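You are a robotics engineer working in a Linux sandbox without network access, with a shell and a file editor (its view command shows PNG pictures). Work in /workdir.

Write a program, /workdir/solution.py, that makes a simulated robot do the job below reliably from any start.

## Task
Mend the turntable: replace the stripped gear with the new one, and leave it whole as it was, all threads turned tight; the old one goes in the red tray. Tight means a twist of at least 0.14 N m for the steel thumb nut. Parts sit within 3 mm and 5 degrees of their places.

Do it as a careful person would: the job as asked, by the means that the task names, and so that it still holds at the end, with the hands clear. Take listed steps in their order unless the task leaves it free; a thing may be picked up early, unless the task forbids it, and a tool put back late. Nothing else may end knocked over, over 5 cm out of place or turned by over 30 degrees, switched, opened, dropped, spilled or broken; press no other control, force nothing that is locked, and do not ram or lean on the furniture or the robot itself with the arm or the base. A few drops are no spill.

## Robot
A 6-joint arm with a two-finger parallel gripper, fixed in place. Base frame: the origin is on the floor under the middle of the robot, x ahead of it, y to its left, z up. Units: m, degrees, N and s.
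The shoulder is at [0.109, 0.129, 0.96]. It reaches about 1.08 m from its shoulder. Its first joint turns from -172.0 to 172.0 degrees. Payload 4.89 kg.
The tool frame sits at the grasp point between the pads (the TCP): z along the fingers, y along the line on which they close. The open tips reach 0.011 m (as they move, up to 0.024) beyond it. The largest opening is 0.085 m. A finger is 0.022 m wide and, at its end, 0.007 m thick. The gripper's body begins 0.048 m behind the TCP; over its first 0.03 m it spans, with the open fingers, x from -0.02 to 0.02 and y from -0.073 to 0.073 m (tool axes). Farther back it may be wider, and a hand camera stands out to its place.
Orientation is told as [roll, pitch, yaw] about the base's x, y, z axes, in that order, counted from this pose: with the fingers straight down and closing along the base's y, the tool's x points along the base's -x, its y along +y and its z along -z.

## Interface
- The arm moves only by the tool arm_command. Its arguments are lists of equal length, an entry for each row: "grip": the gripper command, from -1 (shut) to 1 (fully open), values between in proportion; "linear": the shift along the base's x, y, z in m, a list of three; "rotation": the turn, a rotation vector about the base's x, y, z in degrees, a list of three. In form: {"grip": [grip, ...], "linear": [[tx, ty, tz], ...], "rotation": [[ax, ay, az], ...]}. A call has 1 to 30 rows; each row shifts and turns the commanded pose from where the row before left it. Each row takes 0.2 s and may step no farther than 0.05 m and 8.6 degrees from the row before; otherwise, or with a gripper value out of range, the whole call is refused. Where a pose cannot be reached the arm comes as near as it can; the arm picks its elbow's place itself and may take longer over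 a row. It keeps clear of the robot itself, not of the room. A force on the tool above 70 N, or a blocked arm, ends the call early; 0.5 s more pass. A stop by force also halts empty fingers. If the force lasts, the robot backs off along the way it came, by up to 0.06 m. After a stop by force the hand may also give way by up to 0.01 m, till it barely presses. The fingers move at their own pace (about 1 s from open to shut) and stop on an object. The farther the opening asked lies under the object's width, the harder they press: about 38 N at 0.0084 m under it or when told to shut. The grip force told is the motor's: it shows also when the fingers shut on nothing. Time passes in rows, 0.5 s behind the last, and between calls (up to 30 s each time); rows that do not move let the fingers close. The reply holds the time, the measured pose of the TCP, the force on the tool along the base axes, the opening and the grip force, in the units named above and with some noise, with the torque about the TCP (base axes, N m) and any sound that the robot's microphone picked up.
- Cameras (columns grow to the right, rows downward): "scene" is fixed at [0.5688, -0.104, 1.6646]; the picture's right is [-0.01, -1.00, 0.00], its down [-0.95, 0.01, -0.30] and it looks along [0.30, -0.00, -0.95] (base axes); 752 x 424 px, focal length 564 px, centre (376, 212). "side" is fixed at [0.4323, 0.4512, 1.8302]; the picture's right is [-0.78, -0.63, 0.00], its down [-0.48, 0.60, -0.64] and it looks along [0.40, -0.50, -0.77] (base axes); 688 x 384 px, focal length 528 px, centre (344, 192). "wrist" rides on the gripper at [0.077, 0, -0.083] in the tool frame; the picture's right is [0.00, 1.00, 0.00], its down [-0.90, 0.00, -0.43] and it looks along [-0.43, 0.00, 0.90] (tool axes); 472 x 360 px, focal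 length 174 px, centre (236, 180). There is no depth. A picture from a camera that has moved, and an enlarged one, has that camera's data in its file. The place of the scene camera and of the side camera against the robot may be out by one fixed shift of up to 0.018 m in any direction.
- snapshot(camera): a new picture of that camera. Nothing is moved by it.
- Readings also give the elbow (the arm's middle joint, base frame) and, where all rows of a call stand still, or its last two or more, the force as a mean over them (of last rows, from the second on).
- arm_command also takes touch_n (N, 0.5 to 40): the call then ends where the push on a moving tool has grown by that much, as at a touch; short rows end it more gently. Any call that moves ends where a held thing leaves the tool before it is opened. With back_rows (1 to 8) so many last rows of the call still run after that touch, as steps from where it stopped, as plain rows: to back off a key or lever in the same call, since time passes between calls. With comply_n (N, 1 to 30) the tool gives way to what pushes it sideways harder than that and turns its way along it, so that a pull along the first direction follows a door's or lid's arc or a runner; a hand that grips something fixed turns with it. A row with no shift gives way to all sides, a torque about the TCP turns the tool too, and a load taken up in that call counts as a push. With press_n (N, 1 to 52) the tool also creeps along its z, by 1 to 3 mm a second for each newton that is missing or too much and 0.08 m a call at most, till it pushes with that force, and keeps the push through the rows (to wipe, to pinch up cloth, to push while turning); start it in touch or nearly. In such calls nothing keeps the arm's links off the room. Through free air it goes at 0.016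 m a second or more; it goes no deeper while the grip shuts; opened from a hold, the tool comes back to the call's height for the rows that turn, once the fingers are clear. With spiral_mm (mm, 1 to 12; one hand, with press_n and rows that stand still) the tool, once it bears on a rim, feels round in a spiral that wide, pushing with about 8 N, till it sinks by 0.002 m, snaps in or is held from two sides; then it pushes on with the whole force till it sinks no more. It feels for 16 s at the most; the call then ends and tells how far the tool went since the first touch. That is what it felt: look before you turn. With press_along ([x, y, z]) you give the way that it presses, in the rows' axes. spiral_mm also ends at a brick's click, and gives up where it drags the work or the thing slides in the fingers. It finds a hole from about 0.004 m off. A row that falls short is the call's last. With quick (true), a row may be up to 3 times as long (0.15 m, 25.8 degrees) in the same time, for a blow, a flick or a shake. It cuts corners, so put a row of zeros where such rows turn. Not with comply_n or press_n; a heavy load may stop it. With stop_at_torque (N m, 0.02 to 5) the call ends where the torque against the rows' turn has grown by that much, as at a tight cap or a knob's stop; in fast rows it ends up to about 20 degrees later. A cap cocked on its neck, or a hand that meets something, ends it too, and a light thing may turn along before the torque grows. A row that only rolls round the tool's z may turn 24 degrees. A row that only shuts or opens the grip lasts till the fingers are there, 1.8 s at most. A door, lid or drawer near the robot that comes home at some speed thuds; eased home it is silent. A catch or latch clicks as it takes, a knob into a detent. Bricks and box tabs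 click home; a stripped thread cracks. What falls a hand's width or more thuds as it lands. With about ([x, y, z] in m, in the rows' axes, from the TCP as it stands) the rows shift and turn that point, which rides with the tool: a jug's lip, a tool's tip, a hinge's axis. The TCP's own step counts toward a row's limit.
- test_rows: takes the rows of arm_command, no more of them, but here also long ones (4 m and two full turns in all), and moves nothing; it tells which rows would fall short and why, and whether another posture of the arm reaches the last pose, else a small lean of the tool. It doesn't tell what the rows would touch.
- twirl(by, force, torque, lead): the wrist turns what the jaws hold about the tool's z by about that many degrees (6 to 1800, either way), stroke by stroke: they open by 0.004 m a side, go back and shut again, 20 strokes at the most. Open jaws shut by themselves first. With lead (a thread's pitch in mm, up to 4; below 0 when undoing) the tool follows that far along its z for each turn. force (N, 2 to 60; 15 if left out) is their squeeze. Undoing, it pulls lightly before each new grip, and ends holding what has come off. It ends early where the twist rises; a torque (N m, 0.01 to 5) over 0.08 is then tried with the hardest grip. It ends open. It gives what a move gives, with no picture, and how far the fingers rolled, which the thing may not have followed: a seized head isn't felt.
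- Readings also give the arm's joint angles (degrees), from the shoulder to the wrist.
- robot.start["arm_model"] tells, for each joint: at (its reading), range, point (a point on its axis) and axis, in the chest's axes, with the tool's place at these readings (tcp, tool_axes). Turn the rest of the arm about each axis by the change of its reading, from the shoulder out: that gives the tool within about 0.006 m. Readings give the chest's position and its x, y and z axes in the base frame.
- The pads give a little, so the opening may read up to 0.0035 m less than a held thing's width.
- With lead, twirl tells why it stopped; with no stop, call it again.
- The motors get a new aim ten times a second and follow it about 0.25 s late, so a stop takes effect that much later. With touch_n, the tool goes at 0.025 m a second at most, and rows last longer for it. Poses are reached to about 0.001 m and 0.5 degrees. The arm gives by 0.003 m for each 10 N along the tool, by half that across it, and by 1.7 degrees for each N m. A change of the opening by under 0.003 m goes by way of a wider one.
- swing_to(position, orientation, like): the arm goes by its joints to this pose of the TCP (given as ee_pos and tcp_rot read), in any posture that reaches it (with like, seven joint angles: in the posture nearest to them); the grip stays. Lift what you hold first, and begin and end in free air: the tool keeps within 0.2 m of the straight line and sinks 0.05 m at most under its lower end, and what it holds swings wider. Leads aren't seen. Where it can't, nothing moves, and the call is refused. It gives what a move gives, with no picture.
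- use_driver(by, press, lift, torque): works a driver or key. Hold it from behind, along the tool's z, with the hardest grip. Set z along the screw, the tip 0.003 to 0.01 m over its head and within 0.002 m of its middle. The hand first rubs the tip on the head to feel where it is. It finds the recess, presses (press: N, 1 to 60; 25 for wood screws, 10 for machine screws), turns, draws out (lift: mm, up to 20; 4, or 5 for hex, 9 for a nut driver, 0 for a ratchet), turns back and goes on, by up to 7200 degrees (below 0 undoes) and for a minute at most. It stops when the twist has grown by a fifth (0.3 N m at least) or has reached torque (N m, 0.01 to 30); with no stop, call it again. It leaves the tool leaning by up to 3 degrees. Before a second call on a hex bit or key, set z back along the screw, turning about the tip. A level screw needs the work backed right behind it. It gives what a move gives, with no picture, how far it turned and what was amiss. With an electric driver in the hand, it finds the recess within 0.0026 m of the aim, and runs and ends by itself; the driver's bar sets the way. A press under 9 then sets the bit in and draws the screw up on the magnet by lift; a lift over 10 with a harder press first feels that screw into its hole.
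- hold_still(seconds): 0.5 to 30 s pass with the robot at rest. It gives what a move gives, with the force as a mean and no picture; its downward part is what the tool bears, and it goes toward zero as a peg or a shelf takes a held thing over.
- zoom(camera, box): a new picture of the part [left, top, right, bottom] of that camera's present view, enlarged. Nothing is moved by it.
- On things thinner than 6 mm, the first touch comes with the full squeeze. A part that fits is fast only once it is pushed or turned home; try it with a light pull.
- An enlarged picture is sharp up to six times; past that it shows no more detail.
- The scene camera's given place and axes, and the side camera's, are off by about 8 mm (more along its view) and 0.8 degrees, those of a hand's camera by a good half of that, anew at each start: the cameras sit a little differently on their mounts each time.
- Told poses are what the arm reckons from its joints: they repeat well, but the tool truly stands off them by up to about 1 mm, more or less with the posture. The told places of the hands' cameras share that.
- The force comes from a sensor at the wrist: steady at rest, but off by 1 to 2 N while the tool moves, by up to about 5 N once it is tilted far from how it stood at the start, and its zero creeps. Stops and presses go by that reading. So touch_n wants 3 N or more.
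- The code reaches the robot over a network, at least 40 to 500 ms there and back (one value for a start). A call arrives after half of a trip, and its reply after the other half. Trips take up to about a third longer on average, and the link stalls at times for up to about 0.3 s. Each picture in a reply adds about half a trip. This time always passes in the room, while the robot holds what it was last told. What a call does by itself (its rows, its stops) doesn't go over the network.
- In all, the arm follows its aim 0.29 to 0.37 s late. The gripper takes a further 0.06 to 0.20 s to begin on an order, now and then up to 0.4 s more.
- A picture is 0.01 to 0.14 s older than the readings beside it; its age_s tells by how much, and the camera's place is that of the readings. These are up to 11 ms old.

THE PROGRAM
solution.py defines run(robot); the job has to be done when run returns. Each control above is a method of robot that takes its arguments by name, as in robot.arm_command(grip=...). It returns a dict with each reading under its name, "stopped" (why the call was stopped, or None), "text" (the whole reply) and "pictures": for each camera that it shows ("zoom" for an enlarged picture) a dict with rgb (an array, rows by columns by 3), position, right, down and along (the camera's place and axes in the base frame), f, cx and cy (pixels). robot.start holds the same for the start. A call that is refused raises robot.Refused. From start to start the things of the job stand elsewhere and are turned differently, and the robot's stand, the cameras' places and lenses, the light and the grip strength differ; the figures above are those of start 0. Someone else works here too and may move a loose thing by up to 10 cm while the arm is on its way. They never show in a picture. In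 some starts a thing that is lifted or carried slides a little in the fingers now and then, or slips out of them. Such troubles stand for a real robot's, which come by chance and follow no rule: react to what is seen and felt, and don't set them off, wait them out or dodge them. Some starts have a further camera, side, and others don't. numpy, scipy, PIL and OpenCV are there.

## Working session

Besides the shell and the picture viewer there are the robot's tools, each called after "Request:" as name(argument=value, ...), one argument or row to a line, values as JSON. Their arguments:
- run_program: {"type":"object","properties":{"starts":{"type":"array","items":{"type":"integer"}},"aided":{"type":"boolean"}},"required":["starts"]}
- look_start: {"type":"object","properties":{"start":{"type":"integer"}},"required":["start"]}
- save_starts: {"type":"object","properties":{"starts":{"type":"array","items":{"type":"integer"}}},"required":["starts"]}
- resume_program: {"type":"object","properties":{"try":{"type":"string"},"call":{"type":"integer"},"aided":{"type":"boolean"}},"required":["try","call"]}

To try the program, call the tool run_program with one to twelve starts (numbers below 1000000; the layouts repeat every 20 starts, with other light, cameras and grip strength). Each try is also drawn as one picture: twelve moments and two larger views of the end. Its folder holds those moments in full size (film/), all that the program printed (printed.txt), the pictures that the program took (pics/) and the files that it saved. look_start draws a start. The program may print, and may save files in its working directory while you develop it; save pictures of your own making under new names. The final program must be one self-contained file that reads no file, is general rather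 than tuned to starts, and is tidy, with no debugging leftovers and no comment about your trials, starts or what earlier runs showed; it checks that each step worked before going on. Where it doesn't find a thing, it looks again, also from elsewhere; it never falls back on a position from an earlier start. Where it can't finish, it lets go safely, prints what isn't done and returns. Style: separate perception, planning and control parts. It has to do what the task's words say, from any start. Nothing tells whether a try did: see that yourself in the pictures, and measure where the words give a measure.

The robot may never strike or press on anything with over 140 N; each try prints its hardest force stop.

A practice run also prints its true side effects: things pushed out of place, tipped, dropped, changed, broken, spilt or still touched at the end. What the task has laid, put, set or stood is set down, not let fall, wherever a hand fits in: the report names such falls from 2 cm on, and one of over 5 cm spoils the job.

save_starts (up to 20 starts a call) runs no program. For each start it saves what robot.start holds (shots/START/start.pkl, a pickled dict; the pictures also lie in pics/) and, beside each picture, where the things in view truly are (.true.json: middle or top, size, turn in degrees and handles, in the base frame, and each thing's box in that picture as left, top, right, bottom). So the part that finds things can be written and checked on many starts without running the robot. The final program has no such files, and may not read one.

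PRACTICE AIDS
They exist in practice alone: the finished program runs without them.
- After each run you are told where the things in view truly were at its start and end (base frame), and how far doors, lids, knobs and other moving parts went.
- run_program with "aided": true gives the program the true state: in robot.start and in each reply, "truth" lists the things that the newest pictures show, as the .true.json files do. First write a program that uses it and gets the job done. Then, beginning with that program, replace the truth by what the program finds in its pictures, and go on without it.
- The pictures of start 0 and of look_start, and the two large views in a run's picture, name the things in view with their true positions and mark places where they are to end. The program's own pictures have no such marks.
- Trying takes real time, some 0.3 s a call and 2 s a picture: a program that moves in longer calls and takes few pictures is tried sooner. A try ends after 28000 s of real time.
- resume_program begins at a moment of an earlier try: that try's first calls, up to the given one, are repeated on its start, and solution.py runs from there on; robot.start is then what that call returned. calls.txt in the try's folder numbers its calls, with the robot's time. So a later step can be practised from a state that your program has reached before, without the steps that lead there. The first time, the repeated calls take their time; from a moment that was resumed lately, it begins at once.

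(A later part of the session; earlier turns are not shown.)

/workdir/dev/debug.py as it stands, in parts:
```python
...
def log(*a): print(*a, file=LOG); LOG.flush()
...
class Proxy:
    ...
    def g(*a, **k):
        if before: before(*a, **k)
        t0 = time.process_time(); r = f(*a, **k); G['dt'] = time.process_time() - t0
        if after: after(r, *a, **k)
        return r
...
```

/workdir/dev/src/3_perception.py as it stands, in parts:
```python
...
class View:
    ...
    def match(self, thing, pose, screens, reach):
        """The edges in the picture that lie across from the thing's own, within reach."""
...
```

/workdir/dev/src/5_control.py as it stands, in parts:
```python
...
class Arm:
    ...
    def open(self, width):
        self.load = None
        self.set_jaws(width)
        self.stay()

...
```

```bash
cd /workdir; cat dev/src/5_*.py; cat dev/debug.py
```

```text
# ---------------------------------------------------------------- control

ROW_TURN, ROW_ROLL, CALL_ROWS = 8.3, 23.5, 30
WOUND_UP = 168.0            # the last joint's angle at either end of a stroke
UNDO_STROKE, DO_UP_STROKE = 336.0, 325.0
SEAT_TOLERANCE = 1.2 * MM
TIPS_GIVE = 0.5 * MM        # at a light touch
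TIGHTENING_TORQUE = 0.2


class Dropped(Setback):
    """The load has left the fingers, at about this pose."""

    def __init__(self, pose):
        super().__init__('it slipped out of the fingers')
        self.pose = pose


class Arm:
    """Moves the tool, and keeps track of the pose last asked of it and of what it holds."""

    def __init__(self, robot):
        self.robot, self.reading = robot, robot.start
        self.jaws, self._unladen = 1.0, 0.0
        self.load, self.grip = None, None       # the part held, and its pose in the tool frame
        self._anchor()

    @property
    def tool(self):
        turned = Rotation.from_euler('xyz', self.reading['tcp_rot'], degrees=True).as_matrix()
        return Pose(self.reading['ee_pos'], turned @ FINGERS_DOWN)

    @property
    def width(self):
        return self.reading['gripper_width']

    def outline(self):
        """Points of all that rides with the tool, in its frame."""
        if self.load is None:
            return np.vstack([hand(self.width).points, hand((self.jaws + 1) * FULL_OPENING / 2).points, CAMERA_BODY])
        return np.vstack([hand(self.width).points, CAMERA_BODY, self.grip.out(self.load.shape.points)])

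    def _anchor(self):
        self.aim, self._samples = self.tool, 1

    def _send(self, rows, **options):
        """Runs rows of (shift, turn); tells whether they were stopped."""
        for first in range(0, len(rows), CALL_ROWS):
            shifts, turns = np.array(rows[first:first + CALL_ROWS]).transpose(1, 0, 2)
            self.reading = self.robot.arm_command(
                grip=[self.jaws] * len(shifts), linear=shifts.tolist(), rotation=turns.tolist(), **options)
            self.aim = functools.reduce(lambda aim, row: aim.moved(*row), zip(shifts, turns), self.aim)
            self._correct_aim(shifts.sum(axis=0), options)
            if self.load is not None and (self.width < 3 * MM or 'left the tool' in (self.reading['stopped'] or '')):
                self.load = None
                raise Dropped(self.tool @ self.grip)
            if self.reading['stopped']:
                return True
        return False

    def _correct_aim(self, shift, options):
        """A touch leaves the aim somewhere on its line; free moves average the servo's scatter out."""
        miss, stopped = self.tool.at - self.aim.at, self.reading['stopped']
        if stopped and 'touch_n' in options:
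            self.aim = self.aim.shifted(unit(shift) * (miss @ unit(shift)))
        elif stopped or 'press_n' in options or np.linalg.norm(miss) > 5 * MM:
            self._anchor()
        elif np.linalg.norm(shift) > 8 * MM:
            self._samples = min(self._samples + 1, 4)
            self.aim = self.aim.moved(miss / self._samples, turn_between(self.aim.axes, self.tool.axes) / self._samples)

    def _rows(self, poses, step):
        """Rows through the poses; each makes up for the rounding of the one before."""
        rows, asked = [], self.aim
        for pose in poses:
            start, shift, spin = asked, pose.at - asked.at, turn_between(asked.axes, pose.axes)
            count = math.ceil(max(np.linalg.norm(shift) / step, np.linalg.norm(spin) / ROW_TURN, 1))
            for share in np.arange(1, count + 1) / count:
                wanted = start.moved(share * shift, share * spin)
                rows.append(((wanted.at - asked.at).round(4), turn_between(asked.axes, wanted.axes).round(1)))
                asked = asked.moved(*rows[-1])
        return rows

    def go(self, *poses):
        """Moves through free air."""
        stopped = self._send(self._rows(poses, 45 * MM if self.load is None else 25 * MM))
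        if stopped or np.linalg.norm(self.tool.at - poses[-1].at) > 5 * MM:
            raise Setback(f'the arm did not get through ({self.reading["stopped"] or "out of reach"})')

    def feel_to(self, point, force=6, step=5 * MM):
        """Goes straight to a point unless it meets that force; tells whether it did."""
        return self._send(self._rows([Pose(point, self.aim.axes)], step), touch_n=force)

    def stay(self, rows=1, **options):
        self._send(np.zeros((rows, 2, 3)), **options)

    def weigh(self):
        self.stay(3)
        return self.reading['mean force'][2]

    def set_jaws(self, width):
        """Sets the opening for the moves to come."""
        self.jaws = min(1.0, 2 * width / FULL_OPENING - 1)

    def open(self, width):
        self.load = None
        self.set_jaws(width)
        self.stay()

    def shut(self):
        self._unladen = self.reading['ft_force'][2]
        self.set_jaws(0.0)
        self.stay()

    def lift_to(self, point):
        """Lifts the load straight up to a point; tells whether it came freely."""
        for _ in range(4):
            if not self.feel_to(point, force=7):
                return True
            if self.weigh() < self._unladen - 6:
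                break
        return False

    def set_down(self, point):
        """Comes down till the tool or its load bears on something; gives how far over the point that was."""
        if not self.feel_to(point + UP * 8 * MM, force=5):
            self.feel_to(point - UP * 12 * MM, force=4, step=1.5 * MM)
        return self.tool.at[2] - point[2]

    def insert(self, tool):
        """Feels the load on to its pin or into its socket; tells whether it went home with the tool there."""
        for _ in range(3):
            touched = self.feel_to(at_height(self.aim.at, tool.at[2] - 5 * MM), force=5, step=2 * MM)
            if self.tool.at[2] - tool.at[2] < SEAT_TOLERANCE:
                return touched
            self.stay(3, press_n=8, spiral_mm=3, press_along=[0, 0, -1])
            if self.tool.at[2] - tool.at[2] < SEAT_TOLERANCE:
                self._send(self._rows([Pose(at_height(tool.at, self.aim.at[2]), tool.axes)], 2 * MM))
                return True
        return False

    def roll(self, angle, rise=0.0, **options):
        """Turns the upright tool about itself, anticlockwise as seen from above."""
        shares = np.linspace(0, 1, math.ceil(max(abs(angle) / ROW_ROLL, 1)) + 1)
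        steps = zip(np.diff((shares * rise).round(4)).round(4), np.diff((shares * angle).round(1)).round(1))
        return self._send([(UP * shift, UP * spin) for shift, spin in steps], **options)

    def wind_up(self, way):
        """Rolls back as far as the wrist goes, ready for a stroke anticlockwise (1) or clockwise (-1)."""
        self.roll(self.reading['joint angles'][-1] - way * WOUND_UP)

    def _thread_holds(self, weight):
        """Pulls lightly at the nut, and comes back; tells whether it held."""
        start = self.aim
        self._send(self._rows([start.shifted(UP * 2.5 * MM)], MM))
        holds = self.weigh() - weight < -2.5
        if holds:
            self._send(self._rows([start], 5 * MM))
        return holds

    def unscrew(self, nut, stud_top):
        """Turns the nut between the open fingers off; 'stud_top' is the TCP's place with it at the thread's end."""
        weight, point = self.weigh(), self.aim.at
        for _ in range(11):
            self.shut()
            if abs(self.width - nut.width) > 4 * MM:
                raise Setback('the fingers did not close on it')
            rise = min(UNDO_STROKE / 360 * THREAD_PITCH, max(stud_top[2] - point[2], 0.0))
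            self.roll(UNDO_STROKE, rise)
            point = at_height(stud_top, point[2] + rise)
            if point[2] > stud_top[2] - 0.2 * MM and not self._thread_holds(weight):
                return
            self.open(nut.width + 10 * MM)
            self.wind_up(1)
            self.go(Pose(point, self.aim.axes))
        raise Setback('it did not come off its thread')

    def screw_down(self, nut, stud_top, weight):
        """Starts the held nut, which bears on the thread's end, and turns it down tight. Ends open."""
        lead = DO_UP_STROKE / 360 * THREAD_PITCH
        self.roll(-DO_UP_STROKE, -lead, stop_at_torque=0.25)
        if not self._thread_holds(weight):
            raise Setback('the thread did not catch')
        for stroke in range(1, int(THREAD_LENGTH / lead)):
            self.open(nut.width + 10 * MM)
            self.wind_up(-1)
            self.go(Pose(stud_top - UP * stroke * lead, self.aim.axes))
            self.shut()
            if self.roll(-DO_UP_STROKE, -lead, stop_at_torque=0.25):
                break
        self.open(nut.width + 10 * MM)
        self.roll(self.reading['joint angles'][-1])
        self.go(Pose(stud_top - UP * (THREAD_LENGTH - 0.5 * MM), self.aim.axes))

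    def tighten(self):
        """Twirls the nut between the open fingers; tells whether the twist rose to the tightening torque."""
        for _ in range(4):
            self.reading = self.robot.twirl(by=720, force=30, lead=THREAD_PITCH / MM, torque=TIGHTENING_TORQUE)
            self._anchor()
            if 'rose to the torque' in self.reading['text']:
                return True
        return False


class Eye:
    """The camera on the hand."""

    def __init__(self, robot, arm):
        self.robot, self.arm, self.mount = robot, arm, CAMERA_MOUNT
        self.whole = robot.start['pictures']['wrist']

    def shoot(self, points=None):
        """A picture and the tool's pose; enlarged on the points, if any are given."""
        if points is None:
            picture = self.robot.snapshot(camera='wrist')['pictures']['wrist']
        else:
            picture = self.robot.zoom(camera='wrist', box=self._frame(points))['pictures']['zoom']
        return picture, Pose(self.arm.tool.at, told_camera(picture).axes @ CAMERA_MOUNT.axes.T)

    def _frame(self, points):
        size = np.array(self.whole['rgb'].shape[1::-1])
        pixels = View(self.whole, self.arm.tool @ self.mount).project(points).clip(0, size)
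        half = (np.clip(np.max(np.ptp(pixels, axis=0) / size), 0.17, 1.0) * size / 2).astype(int)
        middle = np.clip((pixels.min(axis=0) + pixels.max(axis=0)) / 2, half, size - half).astype(int)
        return np.r_[middle - half, middle + half].tolist()

    def view(self, points=None):
        picture, tool = self.shoot(points)
        screens = [(hand(self.arm.width), tool)]
        if self.arm.load is not None:
            screens.append((self.arm.load.shape, tool @ self.arm.grip))
        return View(picture, tool @ self.mount, screens)

    def view_of_load(self):
        """A view of the held part, in the tool frame."""
        picture, _ = self.shoot(surroundings(self.arm.load, self.arm.tool @ self.arm.grip, 15 * MM))
        return View(picture, self.mount, [(hand(self.arm.width), Pose(np.zeros(3)))])


# ================================================================ DEBUG LAYER (not in the final file)
import pickle, sys, time, traceback
np.set_printoptions(precision=1, suppress=True, linewidth=200)
LOG = open('log.txt', 'w'); PICS = []; G = {'truth': [], 'time': 0, 'tag': ''}
def log(*a): print(*a, file=LOG); LOG.flush()
STD = ('time', 'ee_pos', 'tcp_rot', 'ft_force', 'moment', 'gripper_width', 'gripper_force', 'joint angles', 'elbow', 'chest position', 'chest axes', "joints allow a turn about the tool's z of")
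TRUE = {DECK: 'turntable deck', DISC: 'blue index disc', MOTOR: 'turntable motor', NUTS[0]: 'steel thumb nut', NUTS[1]: 'steel thumb nut', PLATE: 'aluminium bearing plate', BRASS_GEAR: 'brass step gear',
        BLACK_GEAR: 'black step gear', OLD_GEAR: 'stripped gear', NEW_GEAR: 'new gear', BASE: 'turntable base', REST: 'wooden motor rest', TRAY: 'red tray'}
TRUE = {k.name: v for k, v in TRUE.items()}
def vs_truth(thing, pose):
    c = [t for t in G['truth'] if t['name'] == TRUE.get(thing.name) and 'centre' in t]
    if not c: return ''
    m = pose.out((BASE if thing.name == BASE.name else thing).shape.middle); t = min(c, key=lambda t: apart(t['centre'], m))
    return f"| true-est {(np.array(t['centre']) - m) * 1e3} yaw {wrap(t['yaw'] + 180 - pose.yaw, thing.period or 1e-3):.1f} tilt {t.get('tilt')}/{pose.tilt:.0f}"
class Proxy:
    def __init__(s, r): s.r = r; s.start = r.start; s.Refused = r.Refused
    def __getattr__(s, name):
        def call(**k):
            r = getattr(s.r, name)(**k); G['n'] = G.get('n', 0) + 1
            if r.get('truth') and r.get('pictures'): G['truth'] = r['truth']
            G['time'] = r.get('time', G['time'])
            if 'ee_pos' in r:
                extra = [l for l in r['text'].split('\n') if l.split(':')[0] not in STD]
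                o = {a: b for a, b in k.items() if a not in ('grip', 'linear', 'rotation')}
                d = f"{len(k['grip'])} d{np.sum(k['linear'], 0) * 1e3} r{np.sum(k['rotation'], 0)}" if 'grip' in k else name
                log('      #', G['n'], r['time'], d, r['ee_pos'], r['tcp_rot'], 'F', r['ft_force'], 'w', r['gripper_width'], o or '', extra or '')
            return r
        return call
def wrapm(owner, name, after=None, before=None):
    f = owner[name] if isinstance(owner, dict) else getattr(owner, name)
    def g(*a, **k):
        if before: before(*a, **k)
        t0 = time.process_time(); r = f(*a, **k); G['dt'] = time.process_time() - t0
        if after: after(r, *a, **k)
        return r
    owner.__setitem__(name, g) if isinstance(owner, dict) else setattr(owner, name, g)
def _shot(r, eye, points=None):
    p, tool = r; q = {k: v for k, v in p.items() if k != 'rgb'}; q['png'] = cv2.imencode('.png', p['rgb'])[1]
    fr = sys._getframe(2); names = []
    while fr: names.append(fr.f_code.co_name); fr = fr.f_back
    a = eye.arm; b = G['mender'].bench
    PICS.append(dict(tag=G['tag'], by=[n for n in names if n != 'g' and n[0] != '<'][:4], pic=q, tool=(tool.at, tool.axes), mount=(eye.mount.at, eye.mount.axes), w=a.width, truth=G['truth'], n=G['n'], time=G['time'],
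                     load=a.load and (a.load.name, a.grip.at, a.grip.axes), poses={t.name: (p.at, p.axes) for t, p in b.poses.items()}, mounted=[t.name for t in b.mounted], z=b.z))
wrapm(Eye, 'shoot', _shot)
wrapm(globals(), 'look_up', lambda r, th, pose, v, s: log(f'  look[{len(PICS) - 1}]', th.name, f'share {r.share:.2f} n {r.count} shift {(r.pose.at - pose.at) * 1e3} spin {wrap(r.pose.yaw - pose.yaw):.1f}', vs_truth(th, r.pose)))
def _grip(r, part, grip, view):
    s = fit(part, r[1], [view], slack=BETWEEN_PADS); b, a = grip.out(part.shape.corners), s.pose.out(part.shape.corners)
    log(f'  grip[{len(PICS) - 1}]', part.name, 'SLID' if r[0] else 'ok', f'share {s.share:.2f} across {np.linalg.norm(np.cross(a - b, unit(b - view.camera.at)), axis=1).mean() * 1e3:.1f} d {(s.pose.at - grip.at) * 1e3} {angle_of(s.pose.axes @ grip.axes.T):.1f}', vs_truth(part, G['mender'].arm.tool @ r[1]))
wrapm(globals(), 'check_grip', _grip)
wrapm(globals(), 'search', lambda r, th, *a, **k: log(f'  search[{len(PICS) - 1}]', th.name, f"{G['dt']:.0f}s", *[f'\n      {s.pose.at * 1e3} tilt {s.pose.tilt:.0f} yaw {s.pose.yaw:.0f} share {s.share:.2f} n {s.count} {vs_truth(th, s.pose)}' for s in distinct(th, r)[:3]]))
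wrapm(globals(), 'solve_mount', lambda r, *a: log('  mount', (r[0].at - CAMERA_MOUNT.at) * 1e3, turn_between(CAMERA_MOUNT.axes, r[0].axes).round(2).tolist(), 'cap', r[1] * 1e3, 'moved', (r[1] - a[2]) * 1e3, f'err {r[2] * 1e3:.2f}'))
wrapm(Bench, 'enter', lambda r, b, th, pose: log('  enter', th.name, pose.at * 1e3, f'tilt {pose.tilt:.0f} yaw {pose.yaw:.0f}', 'mounted' if th in b.mounted else ''))
wrapm(Bench, 'set_height', before=lambda b, z: log(f'  bench z {b.z * 1e3:.1f} -> {z * 1e3:.1f}'))
def _map(r, b, views): G['unknown'] = b.unknown.copy(); G['corner'] = b.corner
wrapm(Bench, 'map_unknown', _map)
def _plan(m, part, t):
    put = t.target @ t.grip.inverse(); R = m.lookout.reach
    log('  pick', part.name, t.pick.at * 1e3, f'yaw {R.twist_and_lean(t.pick)[0]:.0f} lean {lean_of(t.pick):.0f} ->', put.at * 1e3, f'yaw {R.twist_and_lean(put)[0]:.0f} lean {lean_of(put):.0f}')
wrapm(Mender, '_pick', before=_plan)
wrapm(Arm, 'insert', lambda r, a, tool: log('  insert', r, (a.tool.at - tool.at) * 1e3))
wrapm(Arm, 'set_down', lambda r, a, p: log(f'  set_down {r * 1e3:.1f}'))
wrapm(Arm, 'tighten', lambda r, a: log('  tighten', r))
def _persist(task, attempt):
    G['tag'] = task; log('==', task, G['time'], '#', G.get('n'))
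    def logged():
        try: return attempt()
        except Setback as e: log('  SETBACK', e, G['time'], '#', G['n']); raise
    return _persist0(task, logged)
_persist0 = Mender._persist; Mender._persist = staticmethod(_persist)
wrapm(Mender, '__init__', before=lambda m, r: G.__setitem__('mender', m))
_run0 = run
def run(robot):
    try: _run0(Proxy(robot))
    except Exception: print(traceback.format_exc()[-900:]); log(traceback.format_exc())
    finally:
        log('== end', G['time'], time.process_time()); pickle.dump(PICS, open('pics.pkl', 'wb'))
        if 'unknown' in G: np.savez_compressed('unknown.npz', unknown=G['unknown'], corner=G['corner'])
```

```bash
cd /workdir; cat dev/src/6_*.py
```

```text
# ---------------------------------------------------------------- job

MOST_ATTEMPTS = 9
OVERVIEW_HEIGHT, SEARCH_HEIGHT = 0.26, 0.18
CAP_HEIGHT = MOTOR.seat.at[2] + MOTOR.shape.size[2]

# The tool's yaw, and the motor's cap in the tool frame, for the pictures that show how the camera is mounted.
MOUNT_VIEWS = ((0, (0.04, 0.06, 0.10)), (90, (0, -0.06, 0.05)), (90, (0.07, 0.03, 0.05)), (0, (0, 0, 0.045)),
               (-90, (0.07, -0.05, 0.06)), (-90, (-0.01, 0.05, 0.10)), (-150, (0, 0, 0.05)))


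class Lookout:
    """Takes the hand's camera round, to make the map of the bench and to keep it true."""

    def __init__(self, robot, arm):
        self.robot, self.arm = robot, arm
        self.eye, self.reach, self.bench = Eye(robot, arm), Reach(robot.start), None

    def planner(self, thing=None):
        return Planner(self.bench, self.reach, thing)

    def travel(self, tool):
        """Takes the empty hand up from the bench and over to a pose."""
        aim = self.arm.aim
        start = aim.shifted(UP * max(min(tool.at[2], self.bench.z + HOVER) - aim.at[2], 0.0))
        self.arm.go(*self.planner().route(start, tool, self.arm.outline()), tool)

    def view_from(self, tool, points=None):
        self.travel(tool)
        return self.eye.view(points)

    def overview(self, point, aside):
        return self.view_from(fingers_down(point + (0, aside, OVERVIEW_HEIGHT), 0))

    def survey(self):
        """Finds the turntable, measures the camera's mount and the bench's height, and maps the bench."""
        self._find_turntable()
        bench, turntable = self.bench, self.bench.model(BASE)
        cap = bench.pose_of(MOTOR).out(UP * MOTOR.shape.size[2])
        shots = [self._shoot_cap(cap, *view) for view in MOUNT_VIEWS]
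        self.eye.mount, cap, error = solve_mount(shots, CAMERA_MOUNT, cap)
        if error > 1.5 * MM:
            raise Setback("the pictures of the motor's cap do not agree")
        bench.poses[BASE] = bench.poses[BASE].shifted(cap - bench.pose_of(MOTOR).out(UP * MOTOR.shape.size[2]))
        bench.z = bench.poses[BASE].at[2]
        views = [self.overview(bench.poses[BASE].at, aside) for aside in (-0.27, -0.09, 0.09, 0.27)]
        bench.poses[BASE] = fit(turntable, bench.poses[BASE], views, slack=ON_A_LEVEL).pose
        for thing in (TRAY, REST, NEW_GEAR):
            self._spot(thing, views)
        bench.map_unknown(views)
        bench.set_height(self._touch_bench())
        self.eye.mount, _, _ = solve_mount(shots, CAMERA_MOUNT, cap, bench.z + CAP_HEIGHT)

    def _find_turntable(self):
        for aside in (0.09, 0.2, 0.3):
            guesses = [sighting for camera in self.robot.start['pictures'] for sighting in
                       spot_turntable(View(self.robot.snapshot(camera=camera)['pictures'][camera]))]
            ahead = Pose(at_height(self.arm.aim.at + (0.2, 0, 0), BENCH_HEIGHT))
            self.bench = Bench(best_of(guesses).pose if guesses else ahead)
            point = at_height(self.bench.poses[BASE].at - (0.08, 0, 0), max(self.bench.z, BENCH_HEIGHT))
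            views = [self.overview(point, side * aside) for side in (1, -1)]
            sightings = [fit(TURNTABLE_OUTLINE, sighting.pose, views, slack=UPRIGHT, reach=25 * MM)
                         for view in views for sighting in spot_turntable(view)[:2]]
            if sightings and best_of(sightings).share > 0.36:
                self.bench = Bench(best_of(sightings).pose)
                return
        raise Trouble('the turntable was not found')

    def _shoot_cap(self, cap, yaw, offset):
        tool = fingers_down(cap, yaw)
        self.travel(Pose(tool.out(-np.array(offset)), tool.axes))
        return self.eye.shoot(cap + grid(25 * MM, 25 * MM))

    def _spot(self, thing, views):
        """Maps a thing that stands somewhere on the bench; one that does not show is searched for later."""
        bench = self.bench
        patches = [(middle, half_side, (0.0,)) for middle, half_side, _ in
                   bench.patches(thing, bench.poses[BASE].at, 0.42, 70 * MM)]
        sightings = search(thing, views, patches, screens=bench.solids(), slack=ON_A_LEVEL, step=4 * MM)
        sightings = [sighting for sighting in sightings
                     if sighting.share > 0.8 * thing.least_share and bench.has_room_for(thing, sighting.pose)]
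        if sightings:
            bench.poses[thing] = max(sightings, key=lambda sighting: (
                sighting.evidence - apart(sighting.pose.at, bench.poses[BASE].at) / 0.15)).pose

    def _touch_bench(self):
        """The bench's height, felt with the finger tips on a bare spot beside the turntable."""
        planner = self.planner()
        spots = planner.free_spots((70 * MM, 50 * MM), self.bench.poses[BASE].at)
        if not spots:
            raise Setback('no bare bench shows')
        self.arm.set_jaws(8 * MM)
        self.travel(fingers_down(spots[0] + UP * HOVER, planner.usual_yaw))
        height = self.bench.z + TIPS_GIVE + self.arm.set_down(spots[0] + UP * tip_reach(self.arm.width))
        self.arm.go(self.arm.aim.shifted(UP * 40 * MM))
        if abs(height - self.bench.z) > 8 * MM:
            raise Setback('the bench is not felt where it is seen')
        return height

    def confirm(self, thing):
        """Looks from here whether the thing is where the map has it, and refines the map; else strikes it off."""
        bench = self.bench
        if thing in bench.mounted:
            self.confirm(BASE)
        model, pose = bench.model(thing), bench.pose_of(thing)
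        sighting = look_up(model, pose, self.eye.view(surroundings(model, pose, 20 * MM)), bench.solids(thing))
        shift, spin = apart(sighting.pose.at, pose.at), abs(wrap(sighting.pose.yaw - pose.yaw))
        most_shift, most_spin = (3 * MM, 3 if thing.long else 8) if thing in bench.mounted else (6 * MM, 10)
        if sighting.share < model.least_share or shift > most_shift or spin > most_spin:
            bench.strike_off(thing)
            raise Setback(f'the {thing.name} is not where it was')
        if thing not in bench.mounted:
            bench.poses[thing] = sighting.pose

    def find(self, thing):
        """Searches for a thing that is not on the map, farther and farther from where it last was."""
        bench = self.bench
        former = bench.missing.get(thing, bench.poses[BASE])
        self.arm.set_jaws(8 * MM)
        if not (thing in bench.missing and self._study(thing, former, former)):
            for centre in self.planner(thing).search_places(former.at):
                if any(self._study(thing, sighting.pose, former) for sighting in self._scan(thing, centre)):
                    break
            else:
                raise Trouble(f'the {thing.name} was not found')

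    def _views_of(self, thing, points, height):
        known = self.bench.solids(thing)
        return [self.view_from(tool, points) for tool in self.planner(thing).viewpoints(points, height, 3)], known

    def _scan(self, thing, centre):
        """The few likeliest sightings round a place."""
        bench, model = self.bench, self.bench.model(thing)
        views, known = self._views_of(thing, centre + grid(SEARCH_RADIUS, SEARCH_RADIUS), SEARCH_HEIGHT)
        if len(views) < 2:
            return []
        views = [view.overlook(known) for view in views]
        sightings = search(model, views, bench.patches(thing, centre, SEARCH_RADIUS), model.tilts, known, tries=24)
        sightings = [sighting for sighting in sightings
                     if sighting.share > 0.6 * model.least_share and bench.has_room_for(thing, sighting.pose)]
        return distinct(model, sightings)[:3]

    def _study(self, thing, guess, former):
        """Looks closely from three sides; if the thing is near the guessed pose, puts it on the map."""
        bench, model = self.bench, self.bench.model(thing)
        views, known = self._views_of(thing, surroundings(model, guess, 25 * MM), HOVER + 10 * MM)
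        if len(views) < 2:
            return False
        patches = bench.patches(thing, guess.out(model.shape.middle), 0.0, 24 * MM)
        sightings = [fit(model, guess, views, known), *search(model, views, patches, model.tilts, known)]
        sightings = [sighting for sighting in sightings
                     if sighting.share > model.least_share and bench.has_room_for(thing, sighting.pose)]
        if sightings:
            bench.enter(thing, turned_like(thing, best_of(sightings).pose, former))
        return bool(sightings)


@dataclass
class Place:
    """Where a part is to stand: in the frame of its host, or in the robot's if that is None."""
    host: Thing
    pose: Pose
    period: float       # the turns about the upright that are as good; 0 for any


class Mender:
    """Takes the turntable apart and builds it up again, one checked transfer at a time."""

    def __init__(self, robot):
        self.arm = Arm(robot)
        self.lookout = Lookout(robot, self.arm)
        self.home, self.tight = self.arm.tool, set()
        self.steps = [
            ('surveying the bench', self._prepare),
            *[(f'taking off the {part.name}', functools.partial(self._bring, part, False)) for part in TAKING_APART],
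            *[(f'fitting the {part.name}', functools.partial(self._bring, part, True)) for part in BUILDING_UP],
            ('checking the tray', self._check_tray)]

    @property
    def bench(self):
        return self.lookout.bench

    def mend(self):
        while self.steps:
            self._persist(*self.steps[0])
            self.steps.pop(0)

    def withdraw(self):
        """Sets down whatever is still held, and takes the hand away."""
        if self.bench is None:
            return
        for step in (self._set_aside, self._let_go, lambda: self.lookout.travel(self.home)):
            with contextlib.suppress(Setback, Trouble):
                step()

    @staticmethod
    def _persist(task, attempt):
        for _ in range(MOST_ATTEMPTS):
            try:
                return attempt()
            except Setback as setback:
                print(f'{task}: {setback}; trying again')
        raise Trouble(f'{task} failed {MOST_ATTEMPTS} times')

    def _prepare(self):
        self.lookout.survey()
        for part in sorted(set(TAKING_APART) - {MOTOR, OLD_GEAR}, key=lambda part: (-part.shape.radius, part.name)):
            self.bench.reserved[part] = self.lookout.planner(part).parking_place(self.bench.pose_of(part).at)

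    def _check_tray(self):
        self._bring(OLD_GEAR, False)
        self.lookout.travel(self.lookout.planner().viewpoints(self.bench.poses[TRAY].at[None], HOVER, 1)[0])
        self.lookout.confirm(OLD_GEAR)

    def _bring(self, part, fitting):
        """One attempt to get a part on to its seat, or else to the place where it is kept."""
        try:
            self._set_aside()
            for _ in range(5):
                place = self._seat(part) if fitting else self._keeping_place(part)
                for thing in (BASE, place.host, part):
                    if thing is not None and self.bench.lacks(thing):
                        self.lookout.find(thing)
                if self._has_arrived(part, place):
                    return
                self._transfer(part, place)
            raise Setback('it does not stay where it is put')
        except Dropped as dropped:
            self.bench.missing[part] = dropped.pose
            raise

    def _has_arrived(self, part, place):
        bench = self.bench
        if place.host is BASE:
            return part in bench.mounted and (part not in NUTS or part in self.tight)
        if part in bench.mounted or not bench.stands(part, bench.poses[part]):
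            return False
        return place.host is None or apart(bench.poses[part].at, bench.poses[place.host].at) < 25 * MM

    @staticmethod
    def _seat(part):
        raised = part.seat.shifted(UP * THREAD_LENGTH) if part in NUTS else part.seat
        return Place(BASE, raised, 360 if part.long else part.period)

    def _keeping_place(self, part):
        if part is MOTOR:
            return Place(REST, Pose(UP * MOTOR_IN_REST), part.period)
        if part is OLD_GEAR:
            return Place(TRAY, Pose(UP * TRAY_FLOOR), 0)
        return self._parking_place(part, self.bench.reserved.get(part, self.arm.tool).at)

    def _parking_place(self, part, near):
        self.bench.reserved[part] = self.lookout.planner(part).parking_place(near)
        return Place(None, self.bench.reserved[part], 180 if part.long else part.period)

    def _pose_of(self, place):
        return place.pose if place.host is None else self.bench.poses[place.host] @ place.pose

    def _transfer(self, part, place):
        """Moves the part to the place; or, if it lies awkwardly, a step nearer to standing on the bench."""
        bench, planner = self.bench, self.lookout.planner(part)
        pose, transfer = bench.pose_of(part), None
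        if part in bench.mounted or bench.stands(part, pose):
            pitch = MOST_PITCH if part not in NUTS and not part.long else 0
            transfer = planner.transfer(pose, planner.turnings(self._pose_of(place), place.period), pitch)
        if transfer is None:
            transfer, place = planner.righting(pose), Place(None, None, 0)
        if transfer is None:
            raise Trouble(f'the {part.name} lies where the hand cannot take it')
        host = Pose(np.zeros(3)) if place.host is None else bench.poses[place.host]
        self._pick(part, transfer)
        self._deliver(part, Place(place.host, host.inverse() @ transfer.target, 0))

    def _hover(self, tool):
        """The pose from which the tool comes straight to this one, square to the line on which it closes."""
        way = unit(UP - tool.axes[:, 1] * tool.axes[2, 1])
        return tool.shifted(way * max(self.bench.z + HOVER - tool.at[2], 45 * MM))

    def _pick(self, part, transfer):
        arm, bench, lookout, in_tool = self.arm, self.bench, self.lookout, transfer.grip
        arm.set_jaws(part.width + FINGER_SPARE)
        lookout.travel(self._hover(transfer.pick))
        lookout.confirm(part)
        pose = bench.pose_of(part)
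        tool, threaded = pose @ in_tool.inverse(), part in NUTS and bench.stud_under(pose) is not None
        arm.go(self._hover(tool))
        if threaded:
            arm.wind_up(1)
        if arm.feel_to(tool.at):
            bench.strike_off(part)
            raise Setback('the fingers met something on the way to it')
        if part not in bench.mounted and not threaded:
            lookout.confirm(part)
            pose = bench.poses[part]
            arm.go(pose @ in_tool.inverse())
        bench.strike_off(part)
        if threaded:
            self.tight.discard(part)
            arm.unscrew(part, bench.stud_under(pose).out(UP * THREAD_LENGTH) + tool.at - pose.at)
            arm.load, arm.grip = part, in_tool
        else:
            arm.shut()
            if abs(arm.width - part.width) > (4 if pose.tilt < 1 else 8) * MM:
                self._let_go(part)
                raise Setback('the fingers did not close on it')
            x, _, z = arm.tool.into(pose.at)
            arm.load, arm.grip = part, Pose((x, in_tool.at[1], z), in_tool.axes)

    def _carry(self, tool):
        """Lifts the load, with a feel for anything that holds it back, and takes it over the tool's pose."""
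        arm = self.arm
        start, route = arm.aim, self.lookout.planner().route(arm.aim, tool, arm.outline())
        if route[0].at[2] > start.at[2] + MM and not arm.lift_to(route[0].at):
            arm.feel_to(start.at, force=12)
            self._let_go()
            raise Setback('it sticks on the way up')
        arm.go(*route[1:])

    def _deliver(self, part, place):
        """Takes the load to the place, fits it or sets it down there, and checks that it stays."""
        arm, bench, lookout = self.arm, self.bench, self.lookout
        tool = self._pose_of(place) @ arm.grip.inverse()
        if place.host is BASE and part is PLATE:    # it would hide the base, so it waits beside it for the look
            tool = tool.shifted(-math.copysign(75 * MM, tool.axes[0, 1]) * tool.axes[:, 1])
        self._carry(tool)
        if place.host is not None:
            lookout.confirm(place.host)
            self._carry(self._pose_of(place) @ arm.grip.inverse())
        slid, arm.grip = check_grip(part, arm.grip, lookout.eye.view_of_load())
        if slid and place.host is BASE:
            raise Setback('it has slid in the fingers')
        target = self._pose_of(place)
        tool = target @ arm.grip.inverse()
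        arm.go(Pose(at_height(tool.at, arm.aim.at[2]), tool.axes))
        bench.missing[part] = target
        if place.host is BASE:
            self._fit(part, tool)
            bench.enter(part, bench.poses[BASE] @ part.seat if part in NUTS else target)
        else:
            self._put(part, tool)
            bench.enter(part, target)
        arm.go(Pose(self._hover(tool).at, arm.aim.axes))
        lookout.travel(self._hover(tool))
        lookout.confirm(part)

    def _put(self, part, tool):
        short = self.arm.set_down(tool.at)
        if short > 5 * MM:
            self.bench.block(tool.at, part.shape.radius)
        if short > 20 * MM:
            raise Setback('something is in its way')
        self.arm.open(part.width + FINGER_SPARE)

    def _fit(self, part, tool):
        arm = self.arm
        if part in NUTS:
            arm.wind_up(-1)
            tool, weight = Pose(tool.at, arm.aim.axes), arm.weigh()
        arm.feel_to(tool.at + UP * (part.entry + 4 * MM))
        if not arm.insert(tool):
            raise Setback('it does not go home')
        if part in NUTS:
            arm.screw_down(part, tool.at, weight)
            if arm.tighten():
                self.tight.add(part)
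        arm.open(part.width + FINGER_SPARE)

    def _set_aside(self):
        """Sets down a part that is still in the hand after a setback."""
        arm, part = self.arm, self.arm.load
        if part is None:
            return
        planner = self.lookout.planner(part)
        for place in (self._keeping_place(part), self._parking_place(part, arm.tool.at)):
            if place.host is None or not self.bench.lacks(place.host):
                _, target = planner.best_target(arm.grip, planner.turnings(self._pose_of(place), place.period))
                if target is not None:
                    host = Pose(np.zeros(3)) if place.host is None else self.bench.poses[place.host]
                    return self._deliver(part, Place(place.host, host.inverse() @ target, 0))
        self._let_go()

    def _let_go(self, part=None):
        """Opens the fingers; what they hold is first lowered till it bears on something."""
        arm = self.arm
        if arm.load is not None:
            part = arm.load
            arm.set_down(arm.aim.at - UP * (part.shape.lowest(arm.aim @ arm.grip) - self.bench.z))
            self.bench.missing[part] = arm.tool @ arm.grip
        arm.open(max(arm.width, part.width if part else 0.0) + FINGER_SPARE)


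def run(robot):
    mender = Mender(robot)
    try:
        mender.mend()
        print('The turntable is mended, and the stripped gear is in the red tray.')
    except (Trouble, robot.Refused) as trouble:
        print(f'Stopped: {trouble}. Not done: {"; ".join(task for task, _ in mender.steps)}.')
    with contextlib.suppress(robot.Refused):
        mender.withdraw()
```

```bash
cd /workdir; ls runs | tail -15; for s in 63 64 65 67 69 70 73; do echo "--- $s"; grep -E "SETBACK|== end|SLID|search" runs/016_start$s/log.txt | cut -c1-200 | head -20; done
```

```text
014_start55
015_start60
015_start61
016_start62
016_start63
016_start64
016_start65
016_start66
016_start67
016_start68
016_start69
016_start70
016_start71
016_start72
016_start73
--- 63
  search[12] red tray 7s 
  search[12] motor rest 3s 
  search[12] new gear 1s 
  SETBACK the new gear is not where it was 597.1 # 254
  search[54] new gear 1s 
  search[57] new gear 13s 
  search[60] new gear 1s 
== end 1260.2 175.783621274
--- 64
  search[12] red tray 6s 
  search[12] motor rest 3s 
  search[12] new gear 1s 
  SETBACK it slipped out of the fingers 443.3 # 194
  search[38] bearing plate 5s 
  search[41] bearing plate 179s 
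  search[44] bearing plate 7s 
  SETBACK the bearing plate is not where it was 563.0 # 219
  search[49] bearing plate 7s 
  search[52] bearing plate 206s 
  search[55] bearing plate 6s 
  SETBACK the index disc is not where it was 1272.0 # 517
  search[118] index disc 1s 
  search[121] index disc 6s 
  search[124] index disc 1s 
  SETBACK it slipped out of the fingers 1401.2 # 568
  search[135] deck 6s 
  search[138] deck 83s 
  search[141] deck 2s 
== end 1540.5 686.825080124
--- 65
  search[12] red tray 6s 
  search[12] motor rest 3s 
  search[12] new gear 1s 
  SETBACK the black gear is not where it was 607.0 # 278
  search[61] black gear 1s 
  search[64] black gear 9s 
  search[67] black gear 1s 
== end 1197.8 180.308102773
--- 67
  search[12] red tray 6s 
  search[12] motor rest 3s 
  search[12] new gear 1s 
  SETBACK the new gear is not where it was 578.8 # 255
  search[54] new gear 1s 
  search[57] new gear 13s 
  search[60] new gear 1s 
== end 1214.0 176.908065683
--- 69
  search[12] red tray 6s 
  search[12] motor rest 3s 
  search[12] new gear 1s 
  SETBACK the fingers met something on the way to it 1152.7 # 471
  search[96] index disc 1s 
  search[99] index disc 5s 
  search[102] index disc 1s 
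== end 1310.0 167.231530716
--- 70
  search[12] red tray 6s 
  search[12] motor rest 3s 
  search[12] new gear 1s 
== end 1082.8 169.259238789
--- 73
  search[12] red tray 6s 
  search[12] motor rest 3s 
  search[12] new gear 1s 
== end 1027.1 167.842069736
```

```bash
cd /workdir; for s in 63 64 65 66 67 68 69 70 72 73; do echo "--- $s"; grep -E "^  mount|bench z|set_down" runs/016_start$s/log.txt | cut -c1-160 | head -4;  grep -A1 -E "^  search" runs/016_start$s/log.txt | grep -v '^--' | cut -c1-170 | head -6; echo spirals $(grep -c spiral_mm runs/016_start$s/log.txt); done
```

```text
--- 63
  mount [-1.9 -2.2  3.9] [-0.16, -0.35, 0.29] cap [740.1 -80.  814.8] moved [ 3.2 -2.3 -2.2] err 0.23
  set_down 5.3
  bench z 733.8 -> 739.6
  mount [-1.9 -2.2 -1.9] [-0.15, -0.36, 0.29] cap [740.1 -80.  820.6] moved [-0.  -0.   5.8] err 0.28
  search[12] red tray 7s 
      [ 694.  -254.7  733.8] tilt 0 yaw -0 share 0.44 n 241  
  search[12] motor rest 3s 
      [ 865.2 -109.8  733.8] tilt 0 yaw -270 share 0.57 n 129  
  search[12] new gear 1s 
      [ 849.6 -202.4  733.8] tilt 0 yaw 0 share 0.55 n 133 | true-est [-0.6  0.4  7.2] yaw -0.0 tilt 0/0 
spirals 1
--- 64
  mount [-2.3 -0.2 -3. ] [0.06, -0.66, 0.03] cap [ 739.8 -129.8  816.2] moved [ 5.7 -0.5  4.9] err 0.29
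  set_down 3.8
  bench z 735.2 -> 739.5
  mount [-2.3 -0.2 -7.3] [0.06, -0.68, 0.02] cap [ 739.8 -129.8  820.5] moved [ 0.  -0.   4.3] err 0.29
  search[12] red tray 6s 
      [ 693.8 -305.1  735.2] tilt 0 yaw 90 share 0.46 n 244  
  search[12] motor rest 3s 
      [ 865.4 -160.   735.2] tilt 0 yaw -0 share 0.66 n 123  
  search[12] new gear 1s 
      [ 839.5 -238.5  735.2] tilt 0 yaw 0 share 0.58 n 133 | true-est [-0.5 -0.5  5.8] yaw -0.0 tilt 0/0 
spirals 0
--- 65
  mount [-0.6  0.1  1.5] [0.17, -0.02, 0.12] cap [840.2 -29.9 818.9] moved [ 0.8 -1.2 -0.5] err 0.25
  set_down 1.4
  bench z 737.9 -> 739.7
  mount [-0.6  0.1 -0.4] [0.16, -0.02, 0.12] cap [840.2 -29.9 820.7] moved [0.  0.  1.9] err 0.24
  search[12] red tray 6s 
      [ 793.3 -205.6  737.9] tilt 0 yaw -0 share 0.47 n 244  
  search[12] motor rest 3s 
      [964.9 -59.9 737.9] tilt 0 yaw 0 share 0.58 n 129  
  search[12] new gear 1s 
      [ 913.7 -246.6  737.9] tilt 0 yaw -0 share 0.57 n 99 | true-est [ 0.3 -0.4  3.1] yaw 0.0 tilt 0/0 
spirals 0
--- 66
  mount [1.9 3.3 3.3] [0.13, -0.12, 0.45] cap [ 790.1 -129.7  807.9] moved [-1.4  0.7 -2.5] err 0.20
  set_down 12.4
  mount [2.3 4.2 2.2] [0.38, -0.28, 0.47] cap [ 790.2 -129.8  809.4] moved [ 0.4 -0.3  1.9] err 0.28
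  set_down 11.1
  search[12] red tray 7s 
      [ 743.5 -304.9  726.9] tilt 0 yaw -0 share 0.45 n 241  
  search[12] motor rest 3s 
      [ 915.  -159.3  726.9] tilt 0 yaw 0 share 0.62 n 129  
  search[12] new gear 1s 
      [ 880.1 -332.7  726.9] tilt 0 yaw 0 share 0.58 n 105 | true-est [-0.1 -0.3 14.1] yaw -0.0 tilt 0/0 
spirals 0
--- 67
  mount [ 4.2 -3.9  1.4] [0.26, 0.61, 0.07] cap [840.1 -29.5 816. ] moved [-6.8 -5.  -1.3] err 0.18
  set_down 4.6
  bench z 735.0 -> 740.1
  mount [ 4.2 -3.9 -3.7] [0.25, 0.62, 0.07] cap [840.1 -29.5 821.1] moved [ 0.  -0.   5.1] err 0.17
  search[12] red tray 6s 
      [ 792.6 -205.7  735. ] tilt 0 yaw 90 share 0.48 n 246  
  search[12] motor rest 3s 
      [964.  -60.3 735. ] tilt 0 yaw 0 share 0.52 n 129  
  search[12] new gear 1s 
      [ 943.9 -199.   735. ] tilt 0 yaw -0 share 0.55 n 118 | true-est [ 1.1 -0.   6. ] yaw 0.0 tilt 0/0 
spirals 0
--- 68
  mount [-2.1 -1.7  3.3] [0.35, -0.45, 0.18] cap [ 790.6 -180.4  822.7] moved [ 3.5 -4.5 -2.2] err 0.25
  set_down -1.8
  bench z 741.7 -> 740.3
  mount [-2.1 -1.7  4.6] [0.35, -0.45, 0.18] cap [ 790.6 -180.4  821.3] moved [-0.   0.  -1.3] err 0.25
  search[12] red tray 6s 
      [ 745.4 -356.5  741.7] tilt 0 yaw -0 share 0.44 n 245  
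  search[12] motor rest 3s 
      [ 917.4 -210.7  741.7] tilt 0 yaw 0 share 0.67 n 127  
  search[12] new gear 1s 
      [ 909.7 -379.   741.7] tilt 0 yaw 0 share 0.61 n 111 | true-est [-2.7  1.  -0.7] yaw -0.0 tilt 0/0 
spirals 0
--- 69
  mount [ 2.6 -2.9  1. ] [-0.07, 0.33, -0.27] cap [690.3 -79.9 817.1] moved [-4.5 -1.8  0.5] err 0.27
  set_down 3.4
  bench z 736.1 -> 739.9
  mount [ 2.6 -2.9 -2.9] [-0.07, 0.34, -0.27] cap [690.3 -79.9 820.9] moved [ 0.  -0.   3.9] err 0.27
  search[12] red tray 6s 
      [ 643.1 -255.4  736.1] tilt 0 yaw -0 share 0.45 n 243  
  search[12] motor rest 3s 
      [ 814.4 -109.4  736.1] tilt 0 yaw 1 share 0.43 n 129  
  search[12] new gear 1s 
      [ 776.2 -217.5  736.1] tilt 0 yaw 0 share 0.47 n 124 | true-est [ 0.8 -0.5  4.9] yaw -0.0 tilt 0/0 
spirals 2
--- 70
  mount [-5.6 -1.4  1.8] [0.1, 0.16, 0.26] cap [ 740.  -130.6  823.8] moved [ 4.8 -2.9 -2.1] err 0.20
  set_down -3.8
  bench z 742.8 -> 739.5
  mount [-5.6 -1.4  5.1] [0.09, 0.16, 0.26] cap [ 740.  -130.6  820.5] moved [-0.   0.  -3.3] err 0.19
  search[12] red tray 6s 
      [ 693.  -305.7  742.8] tilt 0 yaw -0 share 0.44 n 242  
  search[12] motor rest 3s 
      [ 864.9 -160.6  742.8] tilt 0 yaw -0 share 0.71 n 123  
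  search[12] new gear 1s 
      [ 812.9 -303.4  742.8] tilt 0 yaw 0 share 0.60 n 111 | true-est [ 0.1  0.4 -1.8] yaw -0.0 tilt 0/0 
spirals 1
--- 72
  mount [ 0.9 -3.4  1.2] [-0.31, -0.16, -0.25] cap [ 739.9 -179.8  814.9] moved [-0.3 -0.7 -0.8] err 0.11
  set_down 5.5
  bench z 733.9 -> 739.9
  mount [ 0.9 -3.4 -4.8] [-0.3, -0.16, -0.25] cap [ 739.9 -179.8  820.9] moved [-0. -0.  6.] err 0.12
  search[12] red tray 7s 
      [ 733.3 -359.9  733.9] tilt 0 yaw 24 share 0.42 n 248  
  search[12] motor rest 3s 
      [ 865.6 -210.3  733.9] tilt 0 yaw 0 share 0.71 n 129  
  search[12] new gear 1s 
      [ 856.6 -298.8  733.9] tilt 0 yaw 0 share 0.61 n 132 | true-est [-0.6  0.8  7.1] yaw -0.0 tilt 0/0 
spirals 2
--- 73
  mount [ 6.4 -1.9  2.4] [0.33, 0.07, -0.15] cap [740.4 -30.2 816.3] moved [-7.  -3.2 -2.8] err 0.21
  set_down 4.1
  bench z 735.3 -> 739.9
  mount [ 6.3 -1.8 -2.2] [0.34, 0.08, -0.15] cap [740.4 -30.2 820.9] moved [-0.  -0.   4.6] err 0.22
  search[12] red tray 6s 
      [ 694.3 -205.7  735.3] tilt 0 yaw 90 share 0.47 n 247  
  search[12] motor rest 3s 
      [866.1 -60.7 735.3] tilt 0 yaw -270 share 0.69 n 129  
  search[12] new gear 1s 
      [869.8  60.6 735.3] tilt 0 yaw -0 share 0.57 n 132 | true-est [-1.8  0.4  5.7] yaw 0.0 tilt 0/0 
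spirals 0
```

```bash
cd /workdir; python - <<'E'
import re,glob,collections
d=collections.defaultdict(list); g=collections.defaultdict(list)
for f in sorted(glob.glob('runs/01[56]_*/log.txt')):
    s=f.split('start')[1][:2]
    for l in open(f):
        m=re.match(r'  look\[(\d+)\] (.*?) share ([\d.]+)',l)
        if m: d[m[2]].append((float(m[3]),s,m[1]))
        m=re.match(r'  grip\[(\d+)\] (.*?) (ok|SLID) share ([\d.]+) across ([\d.]+)',l)
        if m: g[m[2]].append((float(m[4]),float(m[5]),m[3],s,m[1]))
for k,v in d.items(): print(k,len(v),'med',sorted(v)[len(v)//2][0],sorted(v)[:7])
print()
for k,v in g.items(): print(k,len(v),'lowshare',[x[0] for x in sorted(v)[:4]],'maxacross',[(x[1],x[2],x[3]) for x in sorted(v,key=lambda x:-x[1])[:4]])
E
```

```text
turntable 266 med 0.7 [(0.45, '69', '71'), (0.48, '67', '81'), (0.5, '72', '71'), (0.51, '65', '82'), (0.53, '63', '81'), (0.54, '64', '93'), (0.54, '70', '71')]
deck 49 med 0.74 [(0.64, '70', '16'), (0.65, '70', '99'), (0.67, '64', '142'), (0.68, '60', '16'), (0.68, '67', '109'), (0.68, '69', '110'), (0.69, '63', '16')]
index disc 48 med 0.71 [(0.08, '64', '115'), (0.66, '64', '130'), (0.67, '61', '18'), (0.67, '67', '18'), (0.67, '68', '18'), (0.67, '69', '108'), (0.67, '69', '18')]
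motor 46 med 0.83 [(0.76, '68', '22'), (0.77, '60', '92'), (0.77, '67', '102'), (0.77, '67', '22'), (0.78, '60', '22'), (0.79, '64', '22'), (0.79, '65', '103')]
motor rest 11 med 0.76 [(0.68, '64', '23'), (0.69, '67', '23'), (0.69, '68', '23'), (0.73, '60', '23'), (0.73, '70', '23'), (0.76, '61', '23'), (0.78, '63', '23')]
thumb nut at the deck 46 med 0.77 [(0.64, '72', '27'), (0.66, '70', '27'), (0.67, '61', '27'), (0.67, '64', '102'), (0.67, '64', '27'), (0.67, '65', '27'), (0.67, '68', '27')]
thumb nut at the motor 46 med 0.76 [(0.63, '72', '31'), (0.65, '68', '31'), (0.65, '70', '31'), (0.66, '65', '97'), (0.67, '61', '31'), (0.67, '63', '31'), (0.67, '65', '31')]
bearing plate 78 med 0.87 [(0.27, '64', '46'), (0.72, '60', '35'), (0.72, '69', '35'), (0.72, '69', '74'), (0.73, '60', '74'), (0.76, '67', '35'), (0.77, '67', '84')]
brass gear 52 med 0.57 [(0.49, '69', '68'), (0.5, '68', '39'), (0.5, '70', '39'), (0.5, '70', '68'), (0.5, '72', '39'), (0.51, '64', '90'), (0.51, '69', '39')]
black gear 56 med 0.61 [(0.1, '61', '58'), (0.14, '65', '58'), (0.44, '70', '43'), (0.46, '64', '65'), (0.46, '69', '62'), (0.47, '64', '84'), (0.47, '65', '73')]
stripped gear 30 med 0.59 [(0.55, '60', '50'), (0.55, '69', '47'), (0.56, '60', '105'), (0.56, '67', '50'), (0.56, '70', '105'), (0.57, '70', '47'), (0.57, '72', '47')]
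red tray 11 med 0.6 [(0.57, '60', '48'), (0.58, '68', '48'), (0.59, '61', '48'), (0.6, '63', '48'), (0.6, '65', '48'), (0.6, '67', '48'), (0.6, '70', '48')]
new gear 34 med 0.57 [(0.04, '63', '51'), (0.1, '67', '51'), (0.44, '67', '62'), (0.47, '70', '52'), (0.5, '61', '52'), (0.51, '69', '56'), (0.52, '72', '52')]

deck 19 lowshare [0.72, 0.73, 0.75, 0.75] maxacross [(1.5, 'ok', '63'), (1.0, 'ok', '64'), (1.0, 'ok', '68'), (0.9, 'ok', '70')]
index disc 19 lowshare [0.61, 0.62, 0.64, 0.64] maxacross [(0.6, 'ok', '61'), (0.6, 'ok', '63'), (0.5, 'ok', '60'), (0.4, 'ok', '68')]
motor 19 lowshare [0.72, 0.73, 0.73, 0.74] maxacross [(0.8, 'ok', '60'), (0.7, 'ok', '69'), (0.5, 'ok', '61'), (0.4, 'ok', '67')]
thumb nut at the deck 19 lowshare [0.56, 0.57, 0.58, 0.58] maxacross [(0.9, 'ok', '69'), (0.9, 'ok', '70'), (0.8, 'ok', '60'), (0.8, 'ok', '64')]
thumb nut at the motor 19 lowshare [0.44, 0.51, 0.51, 0.51] maxacross [(1.2, 'ok', '60'), (0.6, 'ok', '65'), (0.6, 'ok', '68'), (0.5, 'ok', '64')]
bearing plate 27 lowshare [0.75, 0.76, 0.77, 0.8] maxacross [(0.8, 'ok', '67'), (0.8, 'ok', '67'), (0.6, 'ok', '61'), (0.5, 'ok', '69')]
brass gear 21 lowshare [0.42, 0.53, 0.54, 0.55] maxacross [(1.3, 'ok', '64'), (0.9, 'ok', '60'), (0.9, 'ok', '69'), (0.8, 'ok', '61')]
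black gear 21 lowshare [0.52, 0.53, 0.55, 0.55] maxacross [(1.1, 'ok', '61'), (1.1, 'ok', '67'), (0.8, 'ok', '69'), (0.7, 'ok', '60')]
stripped gear 11 lowshare [0.47, 0.48, 0.5, 0.51] maxacross [(1.1, 'ok', '67'), (0.9, 'ok', '60'), (0.9, 'ok', '69'), (0.7, 'ok', '61')]
new gear 14 lowshare [0.14, 0.16, 0.16, 0.21] maxacross [(3.2, 'SLID', '68'), (2.9, 'SLID', '68'), (1.4, 'SLID', '68'), (1.1, 'SLID', '68')]
```

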